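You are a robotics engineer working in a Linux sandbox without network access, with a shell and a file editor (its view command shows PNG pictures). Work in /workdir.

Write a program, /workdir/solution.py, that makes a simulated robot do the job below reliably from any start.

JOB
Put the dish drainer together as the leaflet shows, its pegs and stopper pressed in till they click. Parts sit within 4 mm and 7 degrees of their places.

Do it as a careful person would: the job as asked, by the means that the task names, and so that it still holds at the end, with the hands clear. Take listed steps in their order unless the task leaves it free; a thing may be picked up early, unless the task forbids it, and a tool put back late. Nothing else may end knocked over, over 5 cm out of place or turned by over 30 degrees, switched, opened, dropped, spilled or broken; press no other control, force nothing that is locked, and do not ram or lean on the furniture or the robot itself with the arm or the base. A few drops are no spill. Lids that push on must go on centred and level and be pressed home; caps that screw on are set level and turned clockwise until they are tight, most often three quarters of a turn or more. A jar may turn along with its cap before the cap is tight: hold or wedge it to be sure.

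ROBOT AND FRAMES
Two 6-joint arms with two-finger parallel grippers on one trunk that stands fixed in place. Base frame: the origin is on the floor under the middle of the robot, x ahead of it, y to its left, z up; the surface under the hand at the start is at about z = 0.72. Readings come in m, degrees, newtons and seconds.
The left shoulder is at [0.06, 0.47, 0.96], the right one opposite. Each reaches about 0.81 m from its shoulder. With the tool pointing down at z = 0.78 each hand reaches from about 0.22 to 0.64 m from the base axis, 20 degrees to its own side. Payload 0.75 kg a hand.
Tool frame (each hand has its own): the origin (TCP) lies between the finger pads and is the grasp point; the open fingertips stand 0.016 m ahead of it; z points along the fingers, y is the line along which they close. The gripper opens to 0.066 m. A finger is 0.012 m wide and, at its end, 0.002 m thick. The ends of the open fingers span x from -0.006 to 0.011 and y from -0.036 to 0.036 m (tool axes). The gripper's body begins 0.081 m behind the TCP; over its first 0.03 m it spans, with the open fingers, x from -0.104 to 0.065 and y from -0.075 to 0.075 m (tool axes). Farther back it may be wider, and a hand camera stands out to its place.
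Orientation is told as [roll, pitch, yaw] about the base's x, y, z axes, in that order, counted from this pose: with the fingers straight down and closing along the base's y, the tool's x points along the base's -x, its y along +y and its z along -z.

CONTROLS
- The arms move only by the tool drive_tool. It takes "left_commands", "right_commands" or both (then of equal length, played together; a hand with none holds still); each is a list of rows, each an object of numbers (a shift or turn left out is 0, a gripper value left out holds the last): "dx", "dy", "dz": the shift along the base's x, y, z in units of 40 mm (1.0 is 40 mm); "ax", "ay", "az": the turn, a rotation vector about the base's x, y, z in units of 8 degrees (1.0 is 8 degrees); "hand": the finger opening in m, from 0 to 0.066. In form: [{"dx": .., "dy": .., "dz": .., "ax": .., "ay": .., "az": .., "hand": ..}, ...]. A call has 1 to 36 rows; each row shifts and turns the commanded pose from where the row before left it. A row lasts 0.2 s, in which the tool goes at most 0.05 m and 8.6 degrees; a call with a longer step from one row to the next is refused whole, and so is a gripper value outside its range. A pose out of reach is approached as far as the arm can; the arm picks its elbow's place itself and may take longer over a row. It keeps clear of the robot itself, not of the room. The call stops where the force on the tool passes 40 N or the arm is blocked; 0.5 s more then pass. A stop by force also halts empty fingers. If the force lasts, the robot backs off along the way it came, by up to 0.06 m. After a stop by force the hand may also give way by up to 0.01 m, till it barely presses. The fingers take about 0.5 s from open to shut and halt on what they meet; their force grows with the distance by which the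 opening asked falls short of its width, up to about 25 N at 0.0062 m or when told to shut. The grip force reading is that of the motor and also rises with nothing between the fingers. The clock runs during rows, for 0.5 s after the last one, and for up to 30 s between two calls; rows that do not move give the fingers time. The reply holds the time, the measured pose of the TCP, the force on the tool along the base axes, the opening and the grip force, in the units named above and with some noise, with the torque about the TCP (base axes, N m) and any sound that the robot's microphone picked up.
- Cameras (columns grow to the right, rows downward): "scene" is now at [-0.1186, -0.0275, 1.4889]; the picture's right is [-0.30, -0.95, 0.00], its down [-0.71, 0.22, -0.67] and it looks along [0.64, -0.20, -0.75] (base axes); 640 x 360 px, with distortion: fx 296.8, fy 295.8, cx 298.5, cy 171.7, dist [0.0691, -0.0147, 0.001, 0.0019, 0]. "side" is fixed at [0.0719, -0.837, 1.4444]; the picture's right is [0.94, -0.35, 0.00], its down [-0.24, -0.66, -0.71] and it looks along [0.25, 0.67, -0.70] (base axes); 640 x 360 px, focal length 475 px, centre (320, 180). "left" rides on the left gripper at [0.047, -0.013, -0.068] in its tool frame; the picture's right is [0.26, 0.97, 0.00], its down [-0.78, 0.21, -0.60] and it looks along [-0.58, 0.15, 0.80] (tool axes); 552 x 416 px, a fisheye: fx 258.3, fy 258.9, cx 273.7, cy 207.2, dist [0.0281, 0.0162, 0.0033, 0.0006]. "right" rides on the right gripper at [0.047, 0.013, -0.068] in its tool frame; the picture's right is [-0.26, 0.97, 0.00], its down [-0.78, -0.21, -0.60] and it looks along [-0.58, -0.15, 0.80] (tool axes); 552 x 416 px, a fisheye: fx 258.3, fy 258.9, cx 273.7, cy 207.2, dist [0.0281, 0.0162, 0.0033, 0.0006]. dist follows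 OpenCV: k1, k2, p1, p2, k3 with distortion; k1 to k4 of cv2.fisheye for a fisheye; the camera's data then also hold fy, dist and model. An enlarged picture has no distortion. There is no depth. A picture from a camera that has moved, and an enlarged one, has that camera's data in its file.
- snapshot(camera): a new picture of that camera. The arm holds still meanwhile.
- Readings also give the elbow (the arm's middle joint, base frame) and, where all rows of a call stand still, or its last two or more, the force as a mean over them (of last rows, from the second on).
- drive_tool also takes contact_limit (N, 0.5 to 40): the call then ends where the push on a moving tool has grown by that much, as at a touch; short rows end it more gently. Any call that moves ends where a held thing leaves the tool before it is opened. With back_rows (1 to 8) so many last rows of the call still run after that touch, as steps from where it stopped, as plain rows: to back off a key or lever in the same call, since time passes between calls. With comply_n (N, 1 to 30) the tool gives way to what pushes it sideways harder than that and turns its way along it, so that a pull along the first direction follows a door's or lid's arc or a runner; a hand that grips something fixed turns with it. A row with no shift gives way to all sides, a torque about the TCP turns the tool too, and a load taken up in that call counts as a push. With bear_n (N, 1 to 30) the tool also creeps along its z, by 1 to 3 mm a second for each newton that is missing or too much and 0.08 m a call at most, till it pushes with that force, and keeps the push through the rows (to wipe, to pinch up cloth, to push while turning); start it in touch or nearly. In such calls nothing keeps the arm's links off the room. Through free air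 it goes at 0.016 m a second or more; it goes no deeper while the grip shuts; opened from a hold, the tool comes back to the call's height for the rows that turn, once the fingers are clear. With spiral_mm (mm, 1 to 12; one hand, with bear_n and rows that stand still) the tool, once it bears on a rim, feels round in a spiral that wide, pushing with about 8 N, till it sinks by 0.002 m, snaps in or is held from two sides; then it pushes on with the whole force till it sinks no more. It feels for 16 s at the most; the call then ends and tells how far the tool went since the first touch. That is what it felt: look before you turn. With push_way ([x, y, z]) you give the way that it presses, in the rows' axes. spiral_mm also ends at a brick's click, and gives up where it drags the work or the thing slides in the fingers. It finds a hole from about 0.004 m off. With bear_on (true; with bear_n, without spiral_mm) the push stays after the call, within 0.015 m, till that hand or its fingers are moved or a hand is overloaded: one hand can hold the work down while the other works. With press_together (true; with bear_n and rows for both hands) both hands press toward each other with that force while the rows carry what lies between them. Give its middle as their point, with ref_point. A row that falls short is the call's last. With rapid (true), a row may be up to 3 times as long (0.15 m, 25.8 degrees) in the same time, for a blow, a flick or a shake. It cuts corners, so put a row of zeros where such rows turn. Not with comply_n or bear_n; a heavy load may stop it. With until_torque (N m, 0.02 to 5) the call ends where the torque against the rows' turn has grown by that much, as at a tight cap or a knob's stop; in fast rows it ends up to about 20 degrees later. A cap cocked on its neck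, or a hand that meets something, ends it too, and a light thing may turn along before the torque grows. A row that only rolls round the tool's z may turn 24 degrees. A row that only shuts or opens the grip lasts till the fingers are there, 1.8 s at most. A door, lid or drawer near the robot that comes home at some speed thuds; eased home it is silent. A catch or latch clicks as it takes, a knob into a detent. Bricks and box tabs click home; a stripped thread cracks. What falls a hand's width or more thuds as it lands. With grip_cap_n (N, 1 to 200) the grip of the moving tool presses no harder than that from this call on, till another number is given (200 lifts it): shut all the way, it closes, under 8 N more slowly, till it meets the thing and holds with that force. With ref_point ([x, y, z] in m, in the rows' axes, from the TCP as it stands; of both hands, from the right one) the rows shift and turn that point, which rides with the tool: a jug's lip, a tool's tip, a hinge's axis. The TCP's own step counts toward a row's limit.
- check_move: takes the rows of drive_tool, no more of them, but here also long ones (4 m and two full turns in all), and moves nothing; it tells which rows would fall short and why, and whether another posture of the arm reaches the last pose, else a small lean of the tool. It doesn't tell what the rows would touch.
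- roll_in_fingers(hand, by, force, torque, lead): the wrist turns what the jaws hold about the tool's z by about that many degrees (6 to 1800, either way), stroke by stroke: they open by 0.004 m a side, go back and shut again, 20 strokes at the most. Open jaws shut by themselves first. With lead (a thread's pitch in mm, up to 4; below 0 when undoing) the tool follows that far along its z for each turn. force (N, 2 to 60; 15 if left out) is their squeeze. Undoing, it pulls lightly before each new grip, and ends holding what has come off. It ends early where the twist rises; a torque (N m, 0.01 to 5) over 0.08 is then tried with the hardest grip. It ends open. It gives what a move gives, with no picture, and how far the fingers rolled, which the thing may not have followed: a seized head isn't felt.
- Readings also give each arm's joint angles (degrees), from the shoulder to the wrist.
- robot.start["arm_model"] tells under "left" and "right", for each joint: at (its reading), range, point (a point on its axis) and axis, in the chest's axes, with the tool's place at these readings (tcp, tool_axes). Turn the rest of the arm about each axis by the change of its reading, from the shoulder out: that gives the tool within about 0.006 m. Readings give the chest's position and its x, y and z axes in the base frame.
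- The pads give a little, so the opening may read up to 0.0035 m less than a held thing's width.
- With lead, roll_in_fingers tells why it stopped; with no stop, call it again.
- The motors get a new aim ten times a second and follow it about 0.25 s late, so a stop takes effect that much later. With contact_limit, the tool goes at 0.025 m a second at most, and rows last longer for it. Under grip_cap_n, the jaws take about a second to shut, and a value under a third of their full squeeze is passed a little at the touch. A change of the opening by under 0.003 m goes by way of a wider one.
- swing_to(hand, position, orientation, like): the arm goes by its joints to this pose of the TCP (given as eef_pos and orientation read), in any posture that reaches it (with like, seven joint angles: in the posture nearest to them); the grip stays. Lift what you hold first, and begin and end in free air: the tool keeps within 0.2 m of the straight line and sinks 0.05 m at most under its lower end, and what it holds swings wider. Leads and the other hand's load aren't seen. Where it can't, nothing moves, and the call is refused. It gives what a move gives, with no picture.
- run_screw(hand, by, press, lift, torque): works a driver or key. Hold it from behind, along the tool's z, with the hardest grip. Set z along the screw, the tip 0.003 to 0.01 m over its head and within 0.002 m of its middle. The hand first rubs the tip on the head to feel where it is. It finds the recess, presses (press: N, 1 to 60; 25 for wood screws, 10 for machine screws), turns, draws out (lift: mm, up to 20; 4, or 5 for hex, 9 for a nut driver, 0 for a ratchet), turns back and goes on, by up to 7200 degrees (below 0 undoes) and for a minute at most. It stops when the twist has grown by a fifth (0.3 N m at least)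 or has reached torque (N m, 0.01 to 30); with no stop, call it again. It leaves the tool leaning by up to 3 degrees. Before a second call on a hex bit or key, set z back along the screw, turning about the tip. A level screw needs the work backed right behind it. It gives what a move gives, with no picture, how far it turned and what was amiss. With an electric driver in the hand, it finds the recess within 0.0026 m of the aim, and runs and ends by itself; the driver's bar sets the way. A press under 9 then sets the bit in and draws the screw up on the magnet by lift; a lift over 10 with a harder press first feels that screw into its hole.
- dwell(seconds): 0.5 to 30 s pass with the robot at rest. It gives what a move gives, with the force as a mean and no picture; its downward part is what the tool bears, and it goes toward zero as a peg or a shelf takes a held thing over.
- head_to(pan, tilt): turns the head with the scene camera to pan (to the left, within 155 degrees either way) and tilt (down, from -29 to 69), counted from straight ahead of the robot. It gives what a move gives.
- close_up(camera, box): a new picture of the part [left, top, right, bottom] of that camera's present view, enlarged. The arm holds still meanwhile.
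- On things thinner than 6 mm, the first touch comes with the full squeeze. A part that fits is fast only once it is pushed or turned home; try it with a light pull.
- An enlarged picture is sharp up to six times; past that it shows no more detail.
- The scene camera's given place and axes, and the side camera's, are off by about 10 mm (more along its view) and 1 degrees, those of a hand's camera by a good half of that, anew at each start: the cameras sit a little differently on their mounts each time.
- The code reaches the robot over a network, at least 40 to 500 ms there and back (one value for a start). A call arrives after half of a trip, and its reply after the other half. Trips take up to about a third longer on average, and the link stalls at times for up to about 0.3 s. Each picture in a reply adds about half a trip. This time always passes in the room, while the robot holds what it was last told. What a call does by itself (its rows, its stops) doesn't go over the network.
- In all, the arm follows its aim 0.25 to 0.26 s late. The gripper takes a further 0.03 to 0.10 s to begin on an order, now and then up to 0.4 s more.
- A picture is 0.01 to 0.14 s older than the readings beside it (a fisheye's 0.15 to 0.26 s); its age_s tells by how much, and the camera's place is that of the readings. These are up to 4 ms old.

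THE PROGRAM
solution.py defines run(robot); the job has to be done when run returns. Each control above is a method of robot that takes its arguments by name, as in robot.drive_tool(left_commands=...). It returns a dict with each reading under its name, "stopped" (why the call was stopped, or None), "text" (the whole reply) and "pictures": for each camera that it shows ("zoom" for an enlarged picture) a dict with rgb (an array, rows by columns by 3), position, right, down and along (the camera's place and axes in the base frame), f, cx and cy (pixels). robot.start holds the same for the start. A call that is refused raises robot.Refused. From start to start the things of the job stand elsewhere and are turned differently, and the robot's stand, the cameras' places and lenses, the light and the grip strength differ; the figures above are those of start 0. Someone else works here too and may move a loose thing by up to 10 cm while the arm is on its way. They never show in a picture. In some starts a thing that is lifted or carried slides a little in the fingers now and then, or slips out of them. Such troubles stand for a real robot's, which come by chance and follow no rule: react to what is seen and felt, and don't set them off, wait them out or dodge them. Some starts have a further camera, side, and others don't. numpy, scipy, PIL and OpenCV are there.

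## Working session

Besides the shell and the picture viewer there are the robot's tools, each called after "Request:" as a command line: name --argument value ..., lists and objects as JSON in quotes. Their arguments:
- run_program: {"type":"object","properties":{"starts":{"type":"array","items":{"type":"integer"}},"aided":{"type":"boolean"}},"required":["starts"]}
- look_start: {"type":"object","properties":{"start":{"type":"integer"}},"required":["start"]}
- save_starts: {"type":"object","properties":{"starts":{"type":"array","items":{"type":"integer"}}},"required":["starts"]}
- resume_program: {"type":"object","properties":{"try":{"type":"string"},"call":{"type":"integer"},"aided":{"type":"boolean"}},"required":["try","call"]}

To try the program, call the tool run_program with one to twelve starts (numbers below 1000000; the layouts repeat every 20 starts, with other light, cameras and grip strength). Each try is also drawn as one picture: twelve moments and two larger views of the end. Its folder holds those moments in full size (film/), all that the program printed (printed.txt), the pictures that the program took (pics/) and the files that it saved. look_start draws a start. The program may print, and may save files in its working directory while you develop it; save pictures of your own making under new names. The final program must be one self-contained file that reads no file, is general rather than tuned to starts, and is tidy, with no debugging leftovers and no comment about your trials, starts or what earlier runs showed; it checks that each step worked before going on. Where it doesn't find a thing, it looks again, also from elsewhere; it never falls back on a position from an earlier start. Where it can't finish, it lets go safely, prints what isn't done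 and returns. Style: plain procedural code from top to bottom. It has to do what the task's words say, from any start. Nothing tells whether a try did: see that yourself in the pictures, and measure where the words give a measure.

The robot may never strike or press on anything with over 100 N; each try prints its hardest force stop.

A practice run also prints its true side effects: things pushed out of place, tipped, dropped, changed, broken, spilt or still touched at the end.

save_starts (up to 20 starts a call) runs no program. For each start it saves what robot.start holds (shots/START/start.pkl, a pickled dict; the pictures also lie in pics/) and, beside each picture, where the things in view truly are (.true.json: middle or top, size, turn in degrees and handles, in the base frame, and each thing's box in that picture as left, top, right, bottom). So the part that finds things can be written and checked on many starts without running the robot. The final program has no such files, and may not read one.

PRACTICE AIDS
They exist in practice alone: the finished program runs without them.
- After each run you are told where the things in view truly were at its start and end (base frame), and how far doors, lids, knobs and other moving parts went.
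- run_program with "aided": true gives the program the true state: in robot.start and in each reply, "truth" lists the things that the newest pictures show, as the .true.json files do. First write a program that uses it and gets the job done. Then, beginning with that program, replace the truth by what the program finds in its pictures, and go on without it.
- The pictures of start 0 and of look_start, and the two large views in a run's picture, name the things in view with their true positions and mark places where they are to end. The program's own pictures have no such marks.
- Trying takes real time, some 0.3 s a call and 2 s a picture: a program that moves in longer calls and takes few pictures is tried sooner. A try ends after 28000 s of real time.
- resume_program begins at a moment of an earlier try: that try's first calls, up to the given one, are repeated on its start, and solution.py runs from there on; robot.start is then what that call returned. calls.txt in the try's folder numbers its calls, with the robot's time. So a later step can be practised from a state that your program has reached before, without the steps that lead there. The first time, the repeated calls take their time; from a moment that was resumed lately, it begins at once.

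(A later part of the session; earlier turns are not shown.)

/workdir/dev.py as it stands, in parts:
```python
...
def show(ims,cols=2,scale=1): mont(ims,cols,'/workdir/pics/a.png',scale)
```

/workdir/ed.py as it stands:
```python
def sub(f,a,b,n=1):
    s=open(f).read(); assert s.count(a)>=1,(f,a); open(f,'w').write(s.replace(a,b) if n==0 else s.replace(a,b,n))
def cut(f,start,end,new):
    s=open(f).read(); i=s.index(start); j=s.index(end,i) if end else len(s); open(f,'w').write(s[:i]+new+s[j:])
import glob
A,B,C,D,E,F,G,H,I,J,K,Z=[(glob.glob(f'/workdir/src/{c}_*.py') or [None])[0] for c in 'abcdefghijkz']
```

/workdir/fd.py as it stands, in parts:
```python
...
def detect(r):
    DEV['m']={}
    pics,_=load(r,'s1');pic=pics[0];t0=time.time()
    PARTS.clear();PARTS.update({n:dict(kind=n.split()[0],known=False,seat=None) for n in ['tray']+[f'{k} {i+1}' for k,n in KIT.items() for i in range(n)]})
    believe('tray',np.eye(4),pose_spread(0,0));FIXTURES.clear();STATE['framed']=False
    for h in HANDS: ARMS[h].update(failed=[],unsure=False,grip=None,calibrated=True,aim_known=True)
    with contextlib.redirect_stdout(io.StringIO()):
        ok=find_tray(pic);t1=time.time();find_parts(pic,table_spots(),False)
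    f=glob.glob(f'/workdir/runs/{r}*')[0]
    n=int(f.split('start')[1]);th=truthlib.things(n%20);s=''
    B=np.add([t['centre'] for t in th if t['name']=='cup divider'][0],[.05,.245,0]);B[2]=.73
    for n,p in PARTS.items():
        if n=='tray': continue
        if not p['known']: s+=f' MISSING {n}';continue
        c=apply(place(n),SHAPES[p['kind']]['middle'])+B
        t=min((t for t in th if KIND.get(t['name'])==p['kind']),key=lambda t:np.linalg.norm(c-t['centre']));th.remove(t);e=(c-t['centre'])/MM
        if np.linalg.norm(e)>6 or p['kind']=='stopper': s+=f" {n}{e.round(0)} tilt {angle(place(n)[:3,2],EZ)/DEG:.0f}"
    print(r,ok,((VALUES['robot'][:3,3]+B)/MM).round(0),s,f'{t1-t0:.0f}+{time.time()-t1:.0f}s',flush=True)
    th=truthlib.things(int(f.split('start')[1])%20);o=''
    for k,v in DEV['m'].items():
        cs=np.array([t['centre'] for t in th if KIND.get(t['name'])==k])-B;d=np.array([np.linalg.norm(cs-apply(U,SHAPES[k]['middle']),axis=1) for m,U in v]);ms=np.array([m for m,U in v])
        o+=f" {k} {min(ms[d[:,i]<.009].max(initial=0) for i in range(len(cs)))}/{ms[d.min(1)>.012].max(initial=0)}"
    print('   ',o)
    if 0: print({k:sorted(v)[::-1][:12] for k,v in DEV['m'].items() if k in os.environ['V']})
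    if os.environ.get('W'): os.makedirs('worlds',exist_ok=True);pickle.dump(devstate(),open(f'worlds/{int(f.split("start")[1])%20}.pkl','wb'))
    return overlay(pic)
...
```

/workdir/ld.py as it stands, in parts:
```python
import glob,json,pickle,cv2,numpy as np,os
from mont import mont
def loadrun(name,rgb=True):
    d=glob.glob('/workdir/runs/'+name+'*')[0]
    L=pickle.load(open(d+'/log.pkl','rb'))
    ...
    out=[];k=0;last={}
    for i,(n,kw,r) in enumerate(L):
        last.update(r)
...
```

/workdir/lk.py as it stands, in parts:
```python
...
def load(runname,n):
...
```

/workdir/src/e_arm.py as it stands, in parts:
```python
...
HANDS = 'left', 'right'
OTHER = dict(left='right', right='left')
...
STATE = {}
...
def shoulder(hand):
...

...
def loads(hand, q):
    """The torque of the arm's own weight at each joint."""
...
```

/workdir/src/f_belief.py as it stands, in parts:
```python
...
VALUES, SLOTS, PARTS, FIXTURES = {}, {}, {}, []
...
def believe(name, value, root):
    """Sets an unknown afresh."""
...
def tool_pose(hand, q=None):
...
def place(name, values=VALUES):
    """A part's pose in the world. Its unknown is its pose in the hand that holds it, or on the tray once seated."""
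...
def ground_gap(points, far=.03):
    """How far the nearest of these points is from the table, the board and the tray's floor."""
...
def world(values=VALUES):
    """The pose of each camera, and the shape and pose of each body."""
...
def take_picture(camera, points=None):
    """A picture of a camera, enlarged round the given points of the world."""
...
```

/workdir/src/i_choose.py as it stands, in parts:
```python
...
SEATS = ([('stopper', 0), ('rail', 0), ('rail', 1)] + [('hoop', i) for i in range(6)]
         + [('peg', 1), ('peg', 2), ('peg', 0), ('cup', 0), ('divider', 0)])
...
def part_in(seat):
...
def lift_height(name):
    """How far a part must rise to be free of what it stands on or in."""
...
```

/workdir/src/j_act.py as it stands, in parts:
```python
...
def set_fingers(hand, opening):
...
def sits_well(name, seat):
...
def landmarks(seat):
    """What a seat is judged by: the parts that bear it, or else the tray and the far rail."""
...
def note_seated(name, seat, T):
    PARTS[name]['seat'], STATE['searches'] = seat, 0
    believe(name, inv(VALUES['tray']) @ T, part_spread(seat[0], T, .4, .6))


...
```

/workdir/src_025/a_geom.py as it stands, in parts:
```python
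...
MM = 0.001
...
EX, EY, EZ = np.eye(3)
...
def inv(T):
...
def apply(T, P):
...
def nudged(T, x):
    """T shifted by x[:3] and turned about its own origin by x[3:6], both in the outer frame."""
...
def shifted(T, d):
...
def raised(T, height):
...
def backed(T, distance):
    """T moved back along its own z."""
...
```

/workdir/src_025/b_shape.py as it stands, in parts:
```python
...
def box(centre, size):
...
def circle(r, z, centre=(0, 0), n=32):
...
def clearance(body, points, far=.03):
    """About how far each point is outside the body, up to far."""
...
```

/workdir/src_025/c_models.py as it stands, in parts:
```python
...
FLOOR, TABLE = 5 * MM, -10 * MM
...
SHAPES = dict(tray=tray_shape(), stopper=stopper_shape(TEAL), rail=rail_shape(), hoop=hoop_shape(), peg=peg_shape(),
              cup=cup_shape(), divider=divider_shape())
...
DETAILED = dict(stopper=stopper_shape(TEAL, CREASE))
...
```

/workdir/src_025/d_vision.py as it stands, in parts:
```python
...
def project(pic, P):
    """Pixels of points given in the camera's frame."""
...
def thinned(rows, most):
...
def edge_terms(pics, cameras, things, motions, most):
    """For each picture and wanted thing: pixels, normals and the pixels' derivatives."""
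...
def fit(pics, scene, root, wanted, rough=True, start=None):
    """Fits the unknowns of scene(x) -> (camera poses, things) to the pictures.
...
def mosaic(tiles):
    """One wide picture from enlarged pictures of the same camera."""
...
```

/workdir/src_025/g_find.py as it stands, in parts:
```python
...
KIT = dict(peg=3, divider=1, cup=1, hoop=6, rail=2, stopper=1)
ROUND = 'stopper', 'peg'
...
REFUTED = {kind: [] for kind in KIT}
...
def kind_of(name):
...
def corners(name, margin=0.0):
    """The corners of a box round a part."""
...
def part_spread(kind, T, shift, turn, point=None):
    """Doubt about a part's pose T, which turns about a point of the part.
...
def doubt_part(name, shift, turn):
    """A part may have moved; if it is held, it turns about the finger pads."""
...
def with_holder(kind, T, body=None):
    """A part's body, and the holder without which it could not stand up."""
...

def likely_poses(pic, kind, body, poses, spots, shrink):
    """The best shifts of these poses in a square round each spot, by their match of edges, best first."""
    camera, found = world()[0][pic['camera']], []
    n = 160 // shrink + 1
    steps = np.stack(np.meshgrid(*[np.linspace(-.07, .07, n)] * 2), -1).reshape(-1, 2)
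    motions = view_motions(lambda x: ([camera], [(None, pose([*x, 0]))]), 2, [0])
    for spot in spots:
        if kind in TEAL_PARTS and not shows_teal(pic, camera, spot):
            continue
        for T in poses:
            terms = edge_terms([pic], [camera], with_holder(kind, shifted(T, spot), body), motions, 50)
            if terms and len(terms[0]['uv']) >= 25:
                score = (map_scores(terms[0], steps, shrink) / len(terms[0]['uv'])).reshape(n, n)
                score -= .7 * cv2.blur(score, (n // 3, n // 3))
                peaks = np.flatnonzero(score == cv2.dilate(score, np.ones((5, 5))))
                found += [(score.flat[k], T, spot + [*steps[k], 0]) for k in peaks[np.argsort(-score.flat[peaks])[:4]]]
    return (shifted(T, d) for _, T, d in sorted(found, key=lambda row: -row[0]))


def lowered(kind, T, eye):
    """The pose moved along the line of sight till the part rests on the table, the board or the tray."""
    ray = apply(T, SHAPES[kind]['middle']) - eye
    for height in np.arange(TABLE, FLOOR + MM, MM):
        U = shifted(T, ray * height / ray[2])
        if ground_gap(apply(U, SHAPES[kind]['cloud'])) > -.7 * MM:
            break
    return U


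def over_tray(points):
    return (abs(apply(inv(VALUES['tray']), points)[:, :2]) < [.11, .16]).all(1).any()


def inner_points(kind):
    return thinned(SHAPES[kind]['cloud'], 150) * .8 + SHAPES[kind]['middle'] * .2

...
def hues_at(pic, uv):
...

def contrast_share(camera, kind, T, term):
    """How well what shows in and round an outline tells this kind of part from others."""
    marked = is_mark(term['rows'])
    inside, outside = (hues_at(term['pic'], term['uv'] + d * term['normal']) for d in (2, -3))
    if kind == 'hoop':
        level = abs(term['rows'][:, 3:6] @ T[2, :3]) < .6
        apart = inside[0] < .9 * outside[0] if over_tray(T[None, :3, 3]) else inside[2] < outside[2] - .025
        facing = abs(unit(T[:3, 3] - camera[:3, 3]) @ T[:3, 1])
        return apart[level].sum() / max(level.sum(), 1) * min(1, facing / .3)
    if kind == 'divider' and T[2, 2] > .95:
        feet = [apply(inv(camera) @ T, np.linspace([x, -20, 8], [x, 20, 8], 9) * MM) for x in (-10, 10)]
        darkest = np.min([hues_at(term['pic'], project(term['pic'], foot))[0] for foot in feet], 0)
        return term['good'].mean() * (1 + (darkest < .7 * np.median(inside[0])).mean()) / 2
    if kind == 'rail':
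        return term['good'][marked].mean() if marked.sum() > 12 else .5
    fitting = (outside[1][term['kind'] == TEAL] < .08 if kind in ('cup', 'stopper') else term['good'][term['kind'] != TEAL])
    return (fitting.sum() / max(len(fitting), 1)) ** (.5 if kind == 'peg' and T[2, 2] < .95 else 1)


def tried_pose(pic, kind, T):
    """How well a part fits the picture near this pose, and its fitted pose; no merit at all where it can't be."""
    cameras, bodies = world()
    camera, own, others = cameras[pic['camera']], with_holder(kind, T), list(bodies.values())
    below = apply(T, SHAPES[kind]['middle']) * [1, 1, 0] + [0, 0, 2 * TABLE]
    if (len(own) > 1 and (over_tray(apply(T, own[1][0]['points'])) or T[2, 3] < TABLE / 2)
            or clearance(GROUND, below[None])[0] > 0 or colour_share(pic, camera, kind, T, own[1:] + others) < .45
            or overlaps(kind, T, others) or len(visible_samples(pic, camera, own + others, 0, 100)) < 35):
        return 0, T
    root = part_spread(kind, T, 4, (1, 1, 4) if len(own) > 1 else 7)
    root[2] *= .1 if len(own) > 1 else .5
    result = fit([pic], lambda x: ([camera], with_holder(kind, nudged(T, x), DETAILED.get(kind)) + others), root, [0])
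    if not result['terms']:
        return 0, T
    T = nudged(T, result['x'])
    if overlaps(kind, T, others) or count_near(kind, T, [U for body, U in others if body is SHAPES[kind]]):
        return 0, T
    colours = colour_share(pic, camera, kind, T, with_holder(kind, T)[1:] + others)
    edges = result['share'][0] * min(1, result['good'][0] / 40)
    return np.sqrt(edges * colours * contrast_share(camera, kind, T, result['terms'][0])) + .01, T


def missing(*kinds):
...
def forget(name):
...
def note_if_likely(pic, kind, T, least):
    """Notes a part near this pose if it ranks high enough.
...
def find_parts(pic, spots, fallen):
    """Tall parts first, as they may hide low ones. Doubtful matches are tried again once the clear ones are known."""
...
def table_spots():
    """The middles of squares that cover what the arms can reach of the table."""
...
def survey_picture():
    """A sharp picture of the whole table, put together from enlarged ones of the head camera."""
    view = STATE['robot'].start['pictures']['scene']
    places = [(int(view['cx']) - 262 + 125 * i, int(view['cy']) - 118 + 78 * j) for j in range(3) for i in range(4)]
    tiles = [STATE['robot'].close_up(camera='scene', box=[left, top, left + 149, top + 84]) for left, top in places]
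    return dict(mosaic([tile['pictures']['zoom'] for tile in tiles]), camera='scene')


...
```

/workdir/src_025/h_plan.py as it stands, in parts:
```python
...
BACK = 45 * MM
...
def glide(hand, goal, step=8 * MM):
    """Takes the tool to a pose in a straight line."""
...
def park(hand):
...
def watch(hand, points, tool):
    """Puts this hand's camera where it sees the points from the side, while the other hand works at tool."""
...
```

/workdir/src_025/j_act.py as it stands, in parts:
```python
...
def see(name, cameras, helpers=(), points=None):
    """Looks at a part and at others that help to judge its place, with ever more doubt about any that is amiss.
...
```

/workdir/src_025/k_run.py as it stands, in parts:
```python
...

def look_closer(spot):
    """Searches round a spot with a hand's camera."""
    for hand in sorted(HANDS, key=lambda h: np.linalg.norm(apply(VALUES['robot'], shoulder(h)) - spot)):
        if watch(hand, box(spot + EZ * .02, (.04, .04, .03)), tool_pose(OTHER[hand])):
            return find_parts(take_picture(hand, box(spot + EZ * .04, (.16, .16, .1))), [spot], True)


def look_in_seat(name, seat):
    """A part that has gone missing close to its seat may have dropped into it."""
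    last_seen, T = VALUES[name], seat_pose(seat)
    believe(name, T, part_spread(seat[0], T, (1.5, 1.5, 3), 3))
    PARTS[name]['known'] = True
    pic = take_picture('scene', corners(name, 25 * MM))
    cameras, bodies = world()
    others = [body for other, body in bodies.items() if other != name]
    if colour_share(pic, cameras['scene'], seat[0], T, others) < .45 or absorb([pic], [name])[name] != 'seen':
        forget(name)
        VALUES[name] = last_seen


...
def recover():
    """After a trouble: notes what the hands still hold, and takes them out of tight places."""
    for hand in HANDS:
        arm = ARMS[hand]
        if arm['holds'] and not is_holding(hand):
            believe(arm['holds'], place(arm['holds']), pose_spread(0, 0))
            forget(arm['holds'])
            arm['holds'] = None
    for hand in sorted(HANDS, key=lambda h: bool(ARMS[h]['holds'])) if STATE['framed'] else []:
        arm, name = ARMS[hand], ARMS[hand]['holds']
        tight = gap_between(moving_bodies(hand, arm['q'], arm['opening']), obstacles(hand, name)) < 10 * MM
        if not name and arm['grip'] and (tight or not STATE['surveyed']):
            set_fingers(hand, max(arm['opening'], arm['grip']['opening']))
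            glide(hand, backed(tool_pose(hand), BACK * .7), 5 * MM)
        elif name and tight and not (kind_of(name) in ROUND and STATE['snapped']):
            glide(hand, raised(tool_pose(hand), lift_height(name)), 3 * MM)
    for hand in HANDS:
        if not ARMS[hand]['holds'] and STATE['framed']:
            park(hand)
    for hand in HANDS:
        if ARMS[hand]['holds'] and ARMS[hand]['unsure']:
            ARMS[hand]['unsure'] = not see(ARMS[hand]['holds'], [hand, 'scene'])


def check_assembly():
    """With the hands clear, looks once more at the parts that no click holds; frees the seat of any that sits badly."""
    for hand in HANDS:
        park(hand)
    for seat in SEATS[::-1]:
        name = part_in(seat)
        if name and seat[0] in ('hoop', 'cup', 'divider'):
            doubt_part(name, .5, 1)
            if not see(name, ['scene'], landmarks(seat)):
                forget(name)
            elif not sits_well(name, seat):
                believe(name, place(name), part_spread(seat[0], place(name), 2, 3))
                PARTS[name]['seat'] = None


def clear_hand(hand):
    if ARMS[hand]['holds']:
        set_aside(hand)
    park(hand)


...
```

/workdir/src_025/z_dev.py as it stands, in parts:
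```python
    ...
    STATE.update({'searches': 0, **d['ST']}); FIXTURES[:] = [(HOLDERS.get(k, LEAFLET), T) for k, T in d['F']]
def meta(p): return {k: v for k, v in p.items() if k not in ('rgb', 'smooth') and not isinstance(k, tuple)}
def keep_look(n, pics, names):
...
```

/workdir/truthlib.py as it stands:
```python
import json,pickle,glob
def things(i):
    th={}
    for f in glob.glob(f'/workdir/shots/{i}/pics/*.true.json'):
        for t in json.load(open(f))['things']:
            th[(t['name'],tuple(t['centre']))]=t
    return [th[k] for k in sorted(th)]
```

```bash
cd /workdir && cat > e1.py <<'EOF'
from ed import *
cut(K,'def look_closer','def look_in_seat','''def bring_camera(points):
    """Brings a hand's camera, best the nearer one, to where it sees these points; gives the hand, if one gets there."""
    hands = sorted(HANDS, key=lambda h: np.linalg.norm(apply(VALUES['robot'], shoulder(h)) - points.mean(0)))
    return next((hand for hand in hands if watch(hand, points, tool_pose(OTHER[hand]))), None)


def look_closer(spot):
    """Searches round a spot with a hand's camera."""
    hand = bring_camera(box(spot + EZ * .02, (.04, .04, .03)))
    if hand:
        find_parts(take_picture(hand, box(spot + EZ * .04, (.16, .16, .1))), [spot], True)


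''')
cut(K,'def check_assembly','def clear_hand','''def check_seat(name, seat):
    """Looks at a seated part from the head and, if that leaves doubt, from a hand; frees the seat if it sits badly."""
    as_left = VALUES[name]
    doubt_part(name, .5, 1)
    if see(name, ['scene'], landmarks(seat)) and sits_well(name, seat):
        return
    believe(name, as_left, part_spread(seat[0], as_left, .8, 1.2))
    if not see(name, [bring_camera(corners(name)) or 'scene'], landmarks(seat)):
        forget(name)
    elif not sits_well(name, seat):
        believe(name, place(name), part_spread(seat[0], place(name), 2, 3))
        PARTS[name]['seat'] = None


def check_assembly():
    """With the hands clear, looks once more at the parts that no click holds."""
    for seat in SEATS[::-1]:
        for hand in HANDS:
            park(hand)
        if part_in(seat) and seat[0] in ('hoop', 'cup', 'divider'):
            check_seat(part_in(seat), seat)


''')
sub(K,'''        if not name and arm['grip'] and (tight or not STATE['surveyed']):
            set_fingers(hand, max(arm['opening'], arm['grip']['opening']))
            glide(hand, backed(tool_pose(hand), BACK * .7), 5 * MM)
        elif name and tight and not (kind_of(name) in ROUND and STATE['snapped']):
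            glide(hand, raised(tool_pose(hand), lift_height(name)), 3 * MM)
''','''        with suppress(Trouble):
            if not name and arm['grip'] and (tight or not STATE['surveyed']):
                set_fingers(hand, max(arm['opening'], arm['grip']['opening']))
                glide(hand, backed(tool_pose(hand), BACK * .7), 5 * MM)
            elif name and tight and not (kind_of(name) in ROUND and STATE['snapped']):
                glide(hand, raised(tool_pose(hand), lift_height(name)), 3 * MM)
''')
EOF
python e1.py; cat dev.py | head -60; grep -n "PRINT\|=====\|survey\|LOOKCLOSER\|PICK\|RECOVER" runs/025_start302/out.txt | tail -50 | cut -c1-220
```

```text
import glob,sys,time
import numpy as np
np.set_printoptions(precision=2,suppress=True,linewidth=200)
from ld import *
import truthlib
def use(*names):
    g=sys._getframe(1).f_globals
    for n in names:
        f=glob.glob(f'/workdir/src/{n}_*.py')[0]; exec(compile(open(f).read(),f,'exec'),g)
def draw(pic,terms,s=1):
    im=cv2.resize(np.ascontiguousarray(pic['rgb'][:,:,::-1]),None,fx=s,fy=s,interpolation=cv2.INTER_CUBIC)
    for t in terms:
        if t['pic'] is pic:
            for i,u in enumerate(t['uv']):
                g=t['good'][i] if 'good' in t else True
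                if 'miss' in t: u=u+t['normal'][i]*(t['offset'][i]-t['miss'][i])
                cv2.circle(im,tuple(np.round(((u+.5)*s-.5)*4).astype(int).tolist()),3,(0,255,0) if g else (0,0,255),-1,cv2.LINE_AA,2)
    return im
def show(ims,cols=2,scale=1): mont(ims,cols,'/workdir/pics/a.png',scale)
188:[266 587s] ===== ('hoop', 2)
205:[288 626s] ===== ('hoop', 3)
207:[289 626s] PICK left hoop 3 cost 0.6 [ 0.  0. 95.] z [-0.2  -0.34 -0.92] at [ 29.3  280.05   0.53] axis [ 0.03 -0.    1.  ]
215:[300 650s] ===== ('hoop', 3)
232:[325 701s] ===== ('hoop', 4)
234:[326 701s] PICK left hoop 1 cost 0.4 [ 0.  0. 95.] z [ 0.14  0.18 -0.97] at [ 67.44 280.28   0.87] axis [ 0.03 -0.    1.  ]
242:[337 724s] ===== ('hoop', 4)
259:[359 762s] ===== ('hoop', 5)
261:[360 762s] PICK left hoop 2 cost 0.8 [ 0.  0. 95.] z [ 0.31  0.   -0.95] at [105.26 280.31   1.04] axis [ 0.04 -0.    1.  ]
269:[371 786s] ===== ('hoop', 5)
272:[372 790s] PRINT Trouble: the left arm was stopped: stopped in row 10 (left hand): the held thing left the tool; the commanded pose is now the measured one
273:[372 790s] RECOVER
277:[380 815s] ===== ('hoop', 5)
279:[393 815s] survey 3
280:[393 815s] surveyed; missing []
281:[393 815s] PICK left hoop 2 cost 17.5 [-50.   0.  55.] z [-0.19 -0.06 -0.98] at [ 36.33 213.2    5.53] axis [ 0.14  0.99 -0.09]
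292:[406 881s] PRINT Trouble: the left hand has missed the hoop 2
293:[406 881s] RECOVER
295:[410 893s] ===== ('hoop', 5)
297:[411 893s] PICK left hoop 2 cost 17.4 [-50.   0.  55.] z [-0.22 -0.12 -0.97] at [ 30.   213.25  13.45] axis [ 0.19  0.97 -0.16]
300:[415 912s] PRINT Trouble: the hoop 2 has been moved
301:[415 912s] RECOVER
302:[417 922s] ===== ('hoop', 5)
304:[418 922s] PICK left hoop 2 cost 21.5 [-50.   0.  20.] z [-0.35 -0.03 -0.94] at [ 12.75 219.53  32.57] axis [ 0.53  0.68 -0.5 ]
309:[422 947s] PRINT Trouble: the hoop 2 is not where it was
310:[422 947s] RECOVER
312:[423 953s] PRINT Trouble: the left arm cannot reach there
313:[423 953s] RECOVER
315:[424 954s] PRINT Trouble: the left arm cannot reach there
316:[424 954s] PRINT GAVE UP ('hoop', 5)
317:[426 961s] ===== ('peg', 1)
319:[439 961s] survey 4
320:[439 961s] surveyed; missing []
321:[439 961s] PICK right peg 3 cost 3.3 [  0.   0. 112.] z [ 0.22  0.84 -0.5 ] at [ -37.59 -342.98    0.02] axis [-0.   -0.01  1.  ]
329:[450 1021s] ===== ('peg', 1)
347:[471 1076s] ===== ('peg', 2)
349:[472 1076s] PICK right peg 2 cost 8.6 [ 0.  0. 50.] z [ 0.22  0.84 -0.5 ] at [  24.61 -344.62   -0.53] axis [-0.   -0.01  1.  ]
357:[484 1109s] ===== ('peg', 2)
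369:[501 1151s] ===== ('peg', 2)
390:[526 1211s] ===== ('peg', 0)
392:[527 1211s] PICK right peg 1 cost 0.9 [  0.   0. 112.] z [ 0.57 -0.32 -0.76] at [  85.19 -344.86   -0.73] axis [-0.01  0.    1.  ]
400:[538 1234s] ===== ('peg', 0)
418:[559 1286s] ===== ('cup', 0)
420:[560 1286s] PICK right cup 1 cost 0.3 [ 0.  0. 76.] z [ 0.1  -0.15 -0.98] at [-116.31 -333.43   -0.05] axis [-0.01  0.    1.  ]
428:[571 1307s] ===== ('cup', 0)
445:[593 1347s] ===== ('divider', 0)
446:[593 1347s] PICK right divider 1 cost 1.8 [ 0. 12. 99.] z [ 0.01 -0.34 -0.94] at [ -50.51 -244.88    0.1 ] axis [-0. -0.  1.]
454:[604 1370s] ===== ('divider', 0)
487:[648 1456s] PRINT Not done: hoop 6
488:[648 1456s] PRINT cpu 317
```

```bash
cd /workdir && cat > fs.py <<'EOF'
# python fs.py [run:look ...]: redo searches for fallen parts on logged surveys
from lk import *
CASES=[a.split(':') for a in sys.argv[1:]] or [c.split(':') for c in '025_start302:s3 025_start302:s4 018_start222:s3 018_start222:s4 018_start223:s6 018_start227:s3 018_start227:s5 018_start232:s2 018_start236:s2 024_start19:s2'.split()]
ims=[]
for r,s in CASES:
    pics,_=load(r,s); pic=pics[0]
    D=pickle.loads(zlib.decompress(open(glob.glob(f'runs/{r}*')[0]+f'/looks/{s}.pkl','rb').read()))
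    for k in REFUTED: REFUTED[k].clear()
    STATE['searches']=int(os.environ.get('SE',0))
    miss=missing(*KIT); t0=time.process_time()
    find_parts(pic,table_spots(),True)
    P(r,s,miss,'%.1fs'%(time.process_time()-t0))
    tr=[t for t in D.get('truth') or [] if t['tilt']>10]
    for t in tr: P('    truth',t['name'],(apply(VALUES['robot'],np.array(t['centre']))*1000).round(),t['yaw'],t['tilt'],np.round(t['size'],3))
    for n in miss:
        if not PARTS[n]['known']: P('    ',n,'NOT FOUND'); continue
        T=place(n); P('    ',n,(apply(T,SHAPES[kind_of(n)]['middle'])*1000).round(),'x',T[:3,0],'z',T[:3,2])
        cam=world()[0]['scene']; im=np.ascontiguousarray(pic['rgb'][:,:,::-1]).copy()
        uv=project(pic,apply(inv(cam)@T,SHAPES[kind_of(n)]['cloud']))
        c=uv.mean(0).astype(int); l,t_=max(0,c[0]-130),max(0,c[1]-100)
        a=cv2.resize(im[t_:t_+200,l:l+260],(390,300),interpolation=cv2.INTER_CUBIC); 
        for u in thinned(uv,70): cv2.circle(a,tuple(((u-[l,t_])*1.5).astype(int).tolist()),1,(0,0,255),-1)
        cv2.putText(a,f'{r} {s}',(3,14),0,.5,(0,255,255),1); ims.append(a)
show(ims,4)
EOF
python fs.py
```

```text
025_start302 s3 ['hoop 2'] 39.1s
    truth plate hoop [ 38. 256.   1.] -107.0 90 [0.11 0.01 0.1 ]
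     hoop 2 [ 48. 264.   1.] x [-0.97  0.19  0.11] z [ 0.18  0.98 -0.13]
025_start302 s4 ['hoop 2'] 44.9s
    truth plate hoop [-46. 307.  -1.] -141.0 90 [0.11 0.01 0.1 ]
     hoop 2 [-44. 313.   5.] x [0.78 0.61 0.17] z [ 0.61 -0.79  0.02]
018_start222 s3 ['hoop 3'] 41.5s
    truth plate hoop [-127.  124.   13.] -79.0 73 [0.11 0.01 0.1 ]
     hoop 3 [-131.  121.   20.] x [-0.13  0.99 -0.11] z [0.9  0.16 0.4 ]
018_start222 s4 ['hoop 1'] 37.7s
    truth plate hoop [-131.  124.   14.] -82.0 72 [0.11 0.01 0.1 ]
    truth plate hoop [-36. 112.  67.] -169.0 54 [0.11 0.01 0.1 ]
     hoop 1 [-129.  125.   15.] x [-0.12  0.99 -0.05] z [0.96 0.13 0.25]
018_start223 s6 ['hoop 4'] 49.7s
    truth plate hoop [-57.  -7.  72.] 22.0 90 [0.11 0.01 0.1 ]
     hoop 4 NOT FOUND
018_start227 s3 ['hoop 3'] 20.6s
    truth plate hoop [-202.  151.    1.] -81.0 102 [0.11 0.01 0.1 ]
     hoop 3 [-204.  153.    1.] x [ 0.16 -0.99 -0.01] z [-0.98 -0.16 -0.15]
018_start227 s5 ['hoop 4'] 49.2s
    truth plate hoop [-203.  152.    1.] -81.0 102 [0.11 0.01 0.1 ]
    truth plate hoop [-57.  33.  17.] -12.0 75 [0.11 0.01 0.1 ]
    truth plate hoop [-6. 62. 18.] -1.0 77 [0.11 0.01 0.1 ]
     hoop 4 [-209.  153.    3.] x [ 0.16 -0.99  0.06] z [-0.99 -0.16 -0.02]
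018_start232 s2 ['hoop 5'] 53.9s
    truth plate hoop [  8. 505.  -1.] 0.0 90 [0.11 0.01 0.1 ]
     hoop 5 [ 15. 511.  -8.] x [-1.    0.04  0.  ] z [ 0.04  1.   -0.02]
018_start236 s2 ['hoop 3'] 56.6s
    truth plate hoop [-35. 150.  28.] 1.0 90 [0.11 0.01 0.1 ]
    truth cutlery cup [  -6. -438.   39.] -66.0 12 [0.06 0.1  0.1 ]
     hoop 3 [-20. 153.   7.] x [1.   0.07 0.01] z [ 0.07 -1.   -0.06]
024_start19 s2 ['hoop 3'] 52.0s
    truth plate hoop [-56. 255.  49.] -83.0 12 [0.11 0.01 0.1 ]
     hoop 3 [-50. 261.  49.] x [-0.15  0.99  0.05] z [ 0.04 -0.05  1.  ]
```

View /workdir/pics/a.png

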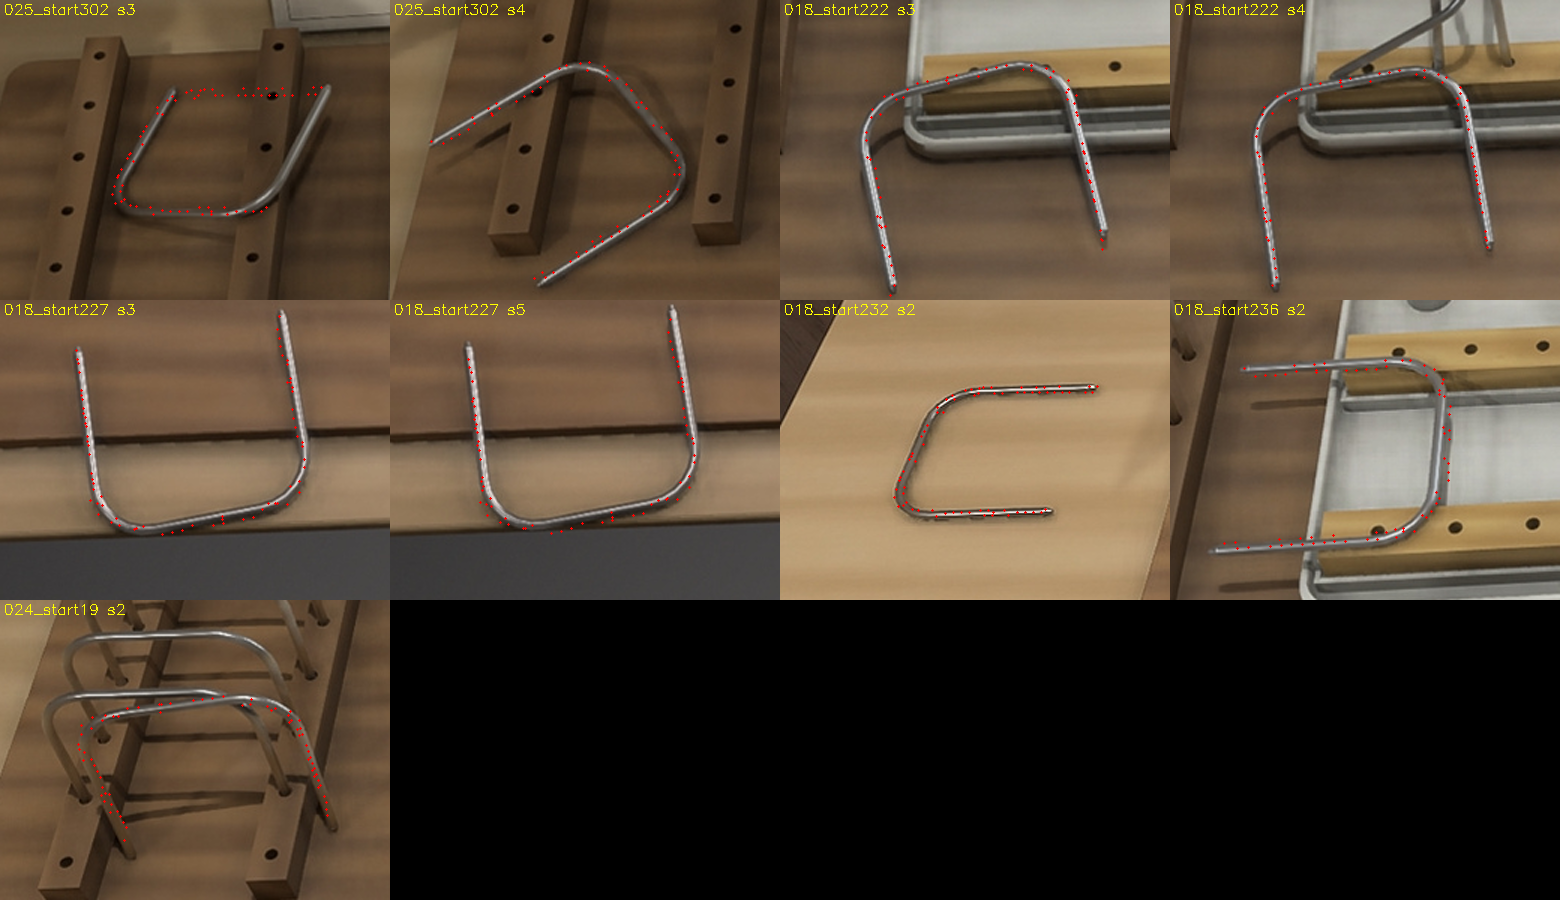

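```bash
cd /workdir && cat > e2.py <<'EOF'
from ed import *
cut(G,'def lowered','def over_tray','''def lowered(kind, T, eye):
    """The pose moved along the line of sight till the part rests on the ground or, if fallen, on what lies there."""
    body = SHAPES[kind]
    ray = apply(T, body['middle']) - eye
    poses = (shifted(T, ray * height / ray[2]) for height in np.arange(TABLE, FLOOR + MM, MM))
    for T in poses:
        if ground_gap(apply(T, body['cloud'])) > -.7 * MM:
            break
    cloud = thinned(body['cloud'], 60)
    near = [(other, U) for other, U in world()[1].values() if T[2, 2] < .95
            and np.linalg.norm(apply(U, other['middle']) - apply(T, body['middle'])) < other['radius'] + body['radius']]
    poses = (shifted(T, ray * height / ray[2]) for height in np.arange(0, .036, .004))
    return next((V for V in poses if all(clearance(other, apply(inv(U) @ V, cloud)).min() > -6 * MM for other, U in near)), T)


''')
sub(G,"root = part_spread(kind, T, 4, (1, 1, 4) if len(own) > 1 else 7)","root = part_spread(kind, T, 4, (1, 1, 4) if len(own) > 1 else 7 if T[2, 2] > .95 else 10)")
EOF
python e2.py; sed -n '/^def clearance/,/^def /p' src/b_shape.py; python fs.py
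```

```text
def clearance(body, points, far=.03):
    """About how far each point is outside the body, up to far."""
    gap = np.full(len(points), far)
    distance = (points ** 2).sum(1)[:, None] - 2 * points @ body['centres'].T + (body['centres'] ** 2).sum(1)
    near = distance < (body['radii'] + far) ** 2
    for k in np.flatnonzero(near.any(0)):
        planes, index = body['planes'][k], near[:, k]
        gap[index] = np.minimum(gap[index], (points[index] @ planes[:, :3].T + planes[:, 3]).max(1))
    return gap


def tube(path, radius, kind, n=16, step=2 * MM):
025_start302 s3 ['hoop 2'] 56.9s
    truth plate hoop [ 38. 256.   1.] -107.0 90 [0.11 0.01 0.1 ]
     hoop 2 NOT FOUND
025_start302 s4 ['hoop 2'] 46.2s
    truth plate hoop [-46. 307.  -1.] -141.0 90 [0.11 0.01 0.1 ]
     hoop 2 NOT FOUND
018_start222 s3 ['hoop 3'] 38.6s
    truth plate hoop [-127.  124.   13.] -79.0 73 [0.11 0.01 0.1 ]
     hoop 3 [173. 315. -36.] x [-0.3   0.91  0.27] z [0.95 0.31 0.01]
018_start222 s4 ['hoop 1'] 39.3s
    truth plate hoop [-131.  124.   14.] -82.0 72 [0.11 0.01 0.1 ]
    truth plate hoop [-36. 112.  67.] -169.0 54 [0.11 0.01 0.1 ]
     hoop 1 NOT FOUND
018_start223 s6 ['hoop 4'] 34.5s
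    truth plate hoop [-57.  -7.  72.] 22.0 90 [0.11 0.01 0.1 ]
     hoop 4 NOT FOUND
018_start227 s3 ['hoop 3'] 36.5s
    truth plate hoop [-202.  151.    1.] -81.0 102 [0.11 0.01 0.1 ]
     hoop 3 [-191.  156.  -35.] x [ 0.18 -0.98 -0.02] z [-0.98 -0.18  0.09]
018_start227 s5 ['hoop 4'] 35.0s
    truth plate hoop [-203.  152.    1.] -81.0 102 [0.11 0.01 0.1 ]
    truth plate hoop [-57.  33.  17.] -12.0 75 [0.11 0.01 0.1 ]
    truth plate hoop [-6. 62. 18.] -1.0 77 [0.11 0.01 0.1 ]
     hoop 4 NOT FOUND
018_start232 s2 ['hoop 5'] 36.4s
    truth plate hoop [  8. 505.  -1.] 0.0 90 [0.11 0.01 0.1 ]
     hoop 5 [ 15. 511.  -9.] x [-1.    0.   -0.02] z [ 0.    1.   -0.01]
018_start236 s2 ['hoop 3'] 36.6s
    truth plate hoop [-35. 150.  28.] 1.0 90 [0.11 0.01 0.1 ]
    truth cutlery cup [  -6. -438.   39.] -66.0 12 [0.06 0.1  0.1 ]
     hoop 3 NOT FOUND
024_start19 s2 ['hoop 3'] 40.0s
    truth plate hoop [-56. 255.  49.] -83.0 12 [0.11 0.01 0.1 ]
     hoop 3 [150. 348. -36.] x [-1.   -0.07 -0.03] z [-0.07  0.99  0.08]
```

View /workdir/pics/a.png

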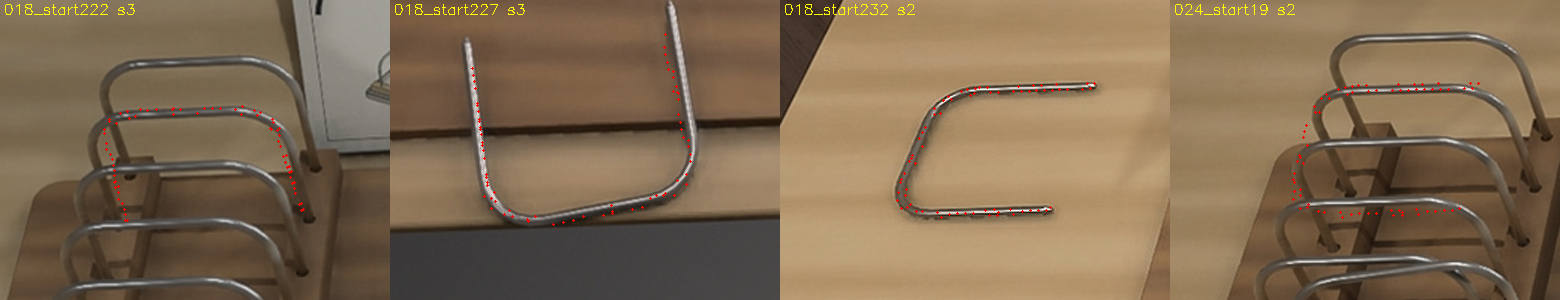

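```bash
cd /workdir && cat > e2.py <<'EOF'
from ed import *
cut(G,'def lowered','def over_tray','''def lowered(kind, T, eye):
    """The pose moved along the line of sight till the part rests on the ground or, if fallen, on what lies there."""
    body = SHAPES[kind]
    middle, cloud = apply(T, body['middle']), thinned(body['cloud'], 60)
    poses = [shifted(T, (middle - eye) * height / (middle - eye)[2]) for height in np.arange(TABLE, .04, MM)]
    low = next((k for k, U in enumerate(poses) if ground_gap(apply(U, body['cloud'])) > -.7 * MM), 0)
    near = [(other, inv(V)) for other, V in world()[1].values()
            if T[2, 2] < .95 and np.linalg.norm(apply(V, other['middle']) - middle) < other['radius'] + body['radius']]
    free = (U for U in poses[low::4] if all(clearance(other, apply(V @ U, cloud)).min() > -6 * MM for other, V in near))
    return next(free, poses[low])


''')
EOF
python e2.py; python fs.py
```

```text
025_start302 s3 ['hoop 2'] 39.5s
    truth plate hoop [ 38. 256.   1.] -107.0 90 [0.11 0.01 0.1 ]
     hoop 2 [-34. 115.   8.] x [-0.01  0.97 -0.23] z [ 1.    0.01 -0.  ]
025_start302 s4 ['hoop 2'] 40.1s
    truth plate hoop [-46. 307.  -1.] -141.0 90 [0.11 0.01 0.1 ]
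     hoop 2 [-45. 312.   5.] x [0.77 0.6  0.23] z [ 0.62 -0.79  0.02]
018_start222 s3 ['hoop 3'] 51.1s
    truth plate hoop [-127.  124.   13.] -79.0 73 [0.11 0.01 0.1 ]
     hoop 3 [-135.  119.   22.] x [-0.27  0.96  0.1 ] z [0.86 0.19 0.48]
018_start222 s4 ['hoop 1'] 44.8s
    truth plate hoop [-131.  124.   14.] -82.0 72 [0.11 0.01 0.1 ]
    truth plate hoop [-36. 112.  67.] -169.0 54 [0.11 0.01 0.1 ]
     hoop 1 [-127.  125.   12.] x [-0.13  0.99 -0.06] z [0.94 0.14 0.3 ]
018_start223 s6 ['hoop 4'] 50.5s
    truth plate hoop [-57.  -7.  72.] 22.0 90 [0.11 0.01 0.1 ]
     hoop 4 NOT FOUND
018_start227 s3 ['hoop 3'] 29.6s
    truth plate hoop [-202.  151.    1.] -81.0 102 [0.11 0.01 0.1 ]
     hoop 3 [-203.  154.    1.] x [ 0.16 -0.99 -0.01] z [-0.97 -0.15 -0.17]
018_start227 s5 ['hoop 4'] 51.7s
    truth plate hoop [-203.  152.    1.] -81.0 102 [0.11 0.01 0.1 ]
    truth plate hoop [-57.  33.  17.] -12.0 75 [0.11 0.01 0.1 ]
    truth plate hoop [-6. 62. 18.] -1.0 77 [0.11 0.01 0.1 ]
     hoop 4 [-209.  153.    3.] x [ 0.16 -0.98 -0.11] z [-0.98 -0.17  0.04]
018_start232 s2 ['hoop 5'] 54.0s
    truth plate hoop [  8. 505.  -1.] 0.0 90 [0.11 0.01 0.1 ]
     hoop 5 [ 14. 511.  -8.] x [-1.   -0.   -0.01] z [-0.    1.   -0.01]
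018_start236 s2 ['hoop 3'] 58.5s
    truth plate hoop [-35. 150.  28.] 1.0 90 [0.11 0.01 0.1 ]
    truth cutlery cup [  -6. -438.   39.] -66.0 12 [0.06 0.1  0.1 ]
     hoop 3 [43.  6. 28.] x [1.   0.01 0.09] z [ 0.01 -1.   -0.  ]
024_start19 s2 ['hoop 3'] 63.8s
    truth plate hoop [-56. 255.  49.] -83.0 12 [0.11 0.01 0.1 ]
     hoop 3 [-51. 261.  49.] x [-0.17  0.98  0.04] z [ 0.03 -0.04  1.  ]
```

View /workdir/pics/a.png

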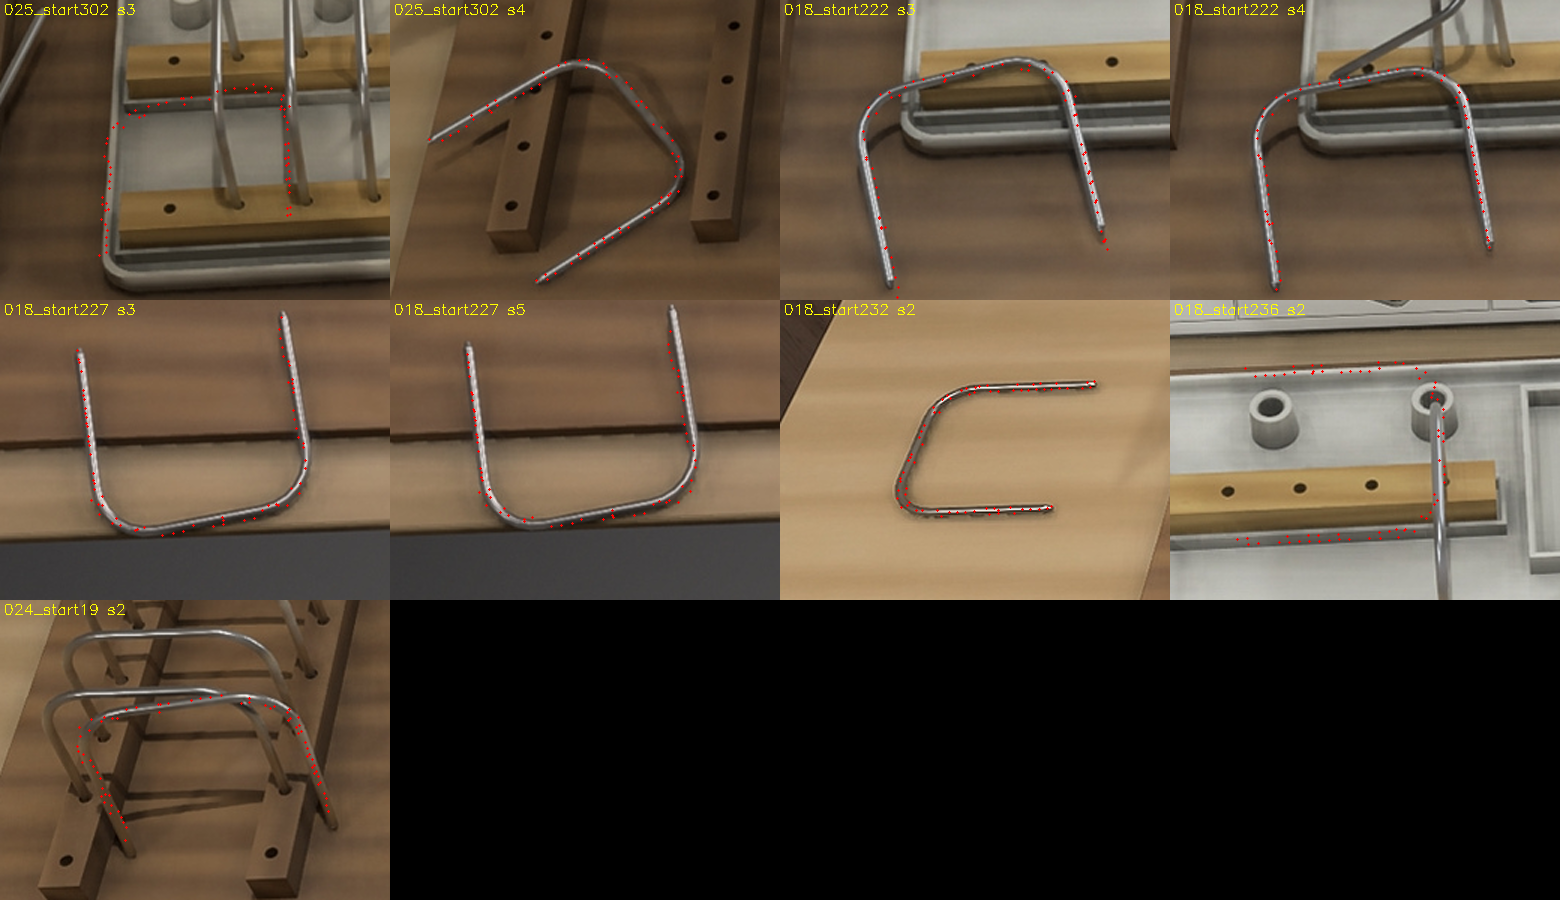

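```bash
cd /workdir && cat > e3.py <<'EOF'
from ed import *
sub(G,'''def likely_poses(''','''def telling_picture(pic, kind, T):
    """A fallen grey part is easily mistaken for the tray's edges, unless only what has changed is looked at."""
    return pic.get('change', pic) if kind in ('hoop', 'divider') and T[2, 2] < .95 else pic


def likely_poses(''')
sub(G,"terms = edge_terms([pic], [camera], with_holder(kind, shifted(T, spot), body), motions, 50)",
"things = with_holder(kind, shifted(T, spot), body)\n            terms = edge_terms([telling_picture(pic, kind, T)], [camera], things, motions, 50)")
sub(G,"result = fit([pic], lambda x: ([camera], with_holder(kind, nudged(T, x), DETAILED.get(kind)) + others), root, [0])",
"result = fit([telling_picture(pic, kind, T)],\n                 lambda x: ([camera], with_holder(kind, nudged(T, x), DETAILED.get(kind)) + others), root, [0])")
sub(G,"contrast_share(camera, kind, T, result['terms'][0])","contrast_share(pic, camera, kind, T, result['terms'][0])")
sub(G,"def contrast_share(camera, kind, T, term)","def contrast_share(pic, camera, kind, T, term)")
sub(G,"hues_at(term['pic'], term['uv']","hues_at(pic, term['uv']")
sub(G,"hues_at(term['pic'], project(term['pic'], foot))","hues_at(pic, project(pic, foot))")
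sub(G,'''    return dict(mosaic([tile['pictures']['zoom'] for tile in tiles]), camera='scene')
''','''    pic = dict(mosaic([tile['pictures']['zoom'] for tile in tiles]), camera='scene')
    if not STATE['framed']:
        STATE['first survey'] = pic['rgb']
    return dict(pic, change=dict(pic, rgb=np.clip(np.float32(110) + pic['rgb'] - STATE['first survey'], 0, 255)))
''')
sub(G,'''"""A sharp picture of the whole table, put together from enlarged ones of the head camera."""''','''"""A sharp picture of the whole table from enlarged ones of the head camera, and its change since the first one."""''')
sub(Z,"if k not in ('rgb', 'smooth') and","if k not in ('rgb', 'smooth', 'change') and")
sub('fs.py',"    pics,_=load(r,s); pic=pics[0]\n","    first=load(r,'s1')[0][0]['rgb']; pics,_=load(r,s); pic=pics[0]; pic['change']=dict(pic,rgb=np.clip(np.float32(110)+pic['rgb']-first,0,255))\n")
sub('fs.py',"ims=[]\n","ims=[]\n_n=note_if_likely\ndef note_if_likely(pic,kind,T,least):\n    k=len(missing(kind)); r=_n(pic,kind,T,least); RK.append((round(r[0],2),(apply(r[1],SHAPES[kind]['middle'])*1000).round().tolist(),'*'*(k-len(missing(kind))))); return r\nRK=[]\n")
sub('fs.py',"    tr=[","    P('   ',sorted(RK,reverse=True)[:5],[r for r in RK if r[2]]); RK.clear()\n    tr=[")
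sub('fs.py',"show(ims,4)","ims+=[cv2.resize(pic['change']['rgb'].astype(np.uint8)[:,:,::-1],(390,300),interpolation=cv2.INTER_AREA)]\nshow(ims,4)")
EOF
python e3.py; python fs.py
```

```text
025_start302 s3 ['hoop 2'] 59.8s
    [] []
    truth plate hoop [ 38. 256.   1.] -107.0 90 [0.11 0.01 0.1 ]
     hoop 2 NOT FOUND
025_start302 s4 ['hoop 2'] 51.0s
    [] []
    truth plate hoop [-46. 307.  -1.] -141.0 90 [0.11 0.01 0.1 ]
     hoop 2 [-46. 311.   5.] x [0.77 0.6  0.23] z [ 0.62 -0.79  0.02]
018_start222 s3 ['hoop 3'] 60.1s
    [] []
    truth plate hoop [-127.  124.   13.] -79.0 73 [0.11 0.01 0.1 ]
     hoop 3 NOT FOUND
018_start222 s4 ['hoop 1'] 55.0s
    [] []
    truth plate hoop [-131.  124.   14.] -82.0 72 [0.11 0.01 0.1 ]
    truth plate hoop [-36. 112.  67.] -169.0 54 [0.11 0.01 0.1 ]
     hoop 1 [-128.  124.   13.] x [-0.11  0.99 -0.09] z [0.94 0.14 0.32]
018_start223 s6 ['hoop 4'] 53.3s
    [] []
    truth plate hoop [-57.  -7.  72.] 22.0 90 [0.11 0.01 0.1 ]
     hoop 4 NOT FOUND
018_start227 s3 ['hoop 3'] 54.3s
    [] []
    truth plate hoop [-202.  151.    1.] -81.0 102 [0.11 0.01 0.1 ]
     hoop 3 [-203.  154.    0.] x [ 0.16 -0.99 -0.03] z [-0.96 -0.15 -0.24]
018_start227 s5 ['hoop 4'] 50.3s
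    [] []
    truth plate hoop [-203.  152.    1.] -81.0 102 [0.11 0.01 0.1 ]
    truth plate hoop [-57.  33.  17.] -12.0 75 [0.11 0.01 0.1 ]
    truth plate hoop [-6. 62. 18.] -1.0 77 [0.11 0.01 0.1 ]
     hoop 4 [177. 309.  -5.] x [-0.99 -0.15  0.08] z [-0.13  0.98  0.14]
018_start232 s2 ['hoop 5'] 51.3s
    [] []
    truth plate hoop [  8. 505.  -1.] 0.0 90 [0.11 0.01 0.1 ]
     hoop 5 [ 14. 510.  -7.] x [-1.    0.   -0.01] z [ 0.    1.   -0.01]
018_start236 s2 ['hoop 3'] 54.8s
    [] []
    truth plate hoop [-35. 150.  28.] 1.0 90 [0.11 0.01 0.1 ]
    truth cutlery cup [  -6. -438.   39.] -66.0 12 [0.06 0.1  0.1 ]
     hoop 3 NOT FOUND
024_start19 s2 ['hoop 3'] 54.0s
    [] []
    truth plate hoop [-56. 255.  49.] -83.0 12 [0.11 0.01 0.1 ]
     hoop 3 [-50. 261.  49.] x [-0.15  0.99  0.05] z [ 0.04 -0.05  1.  ]
```

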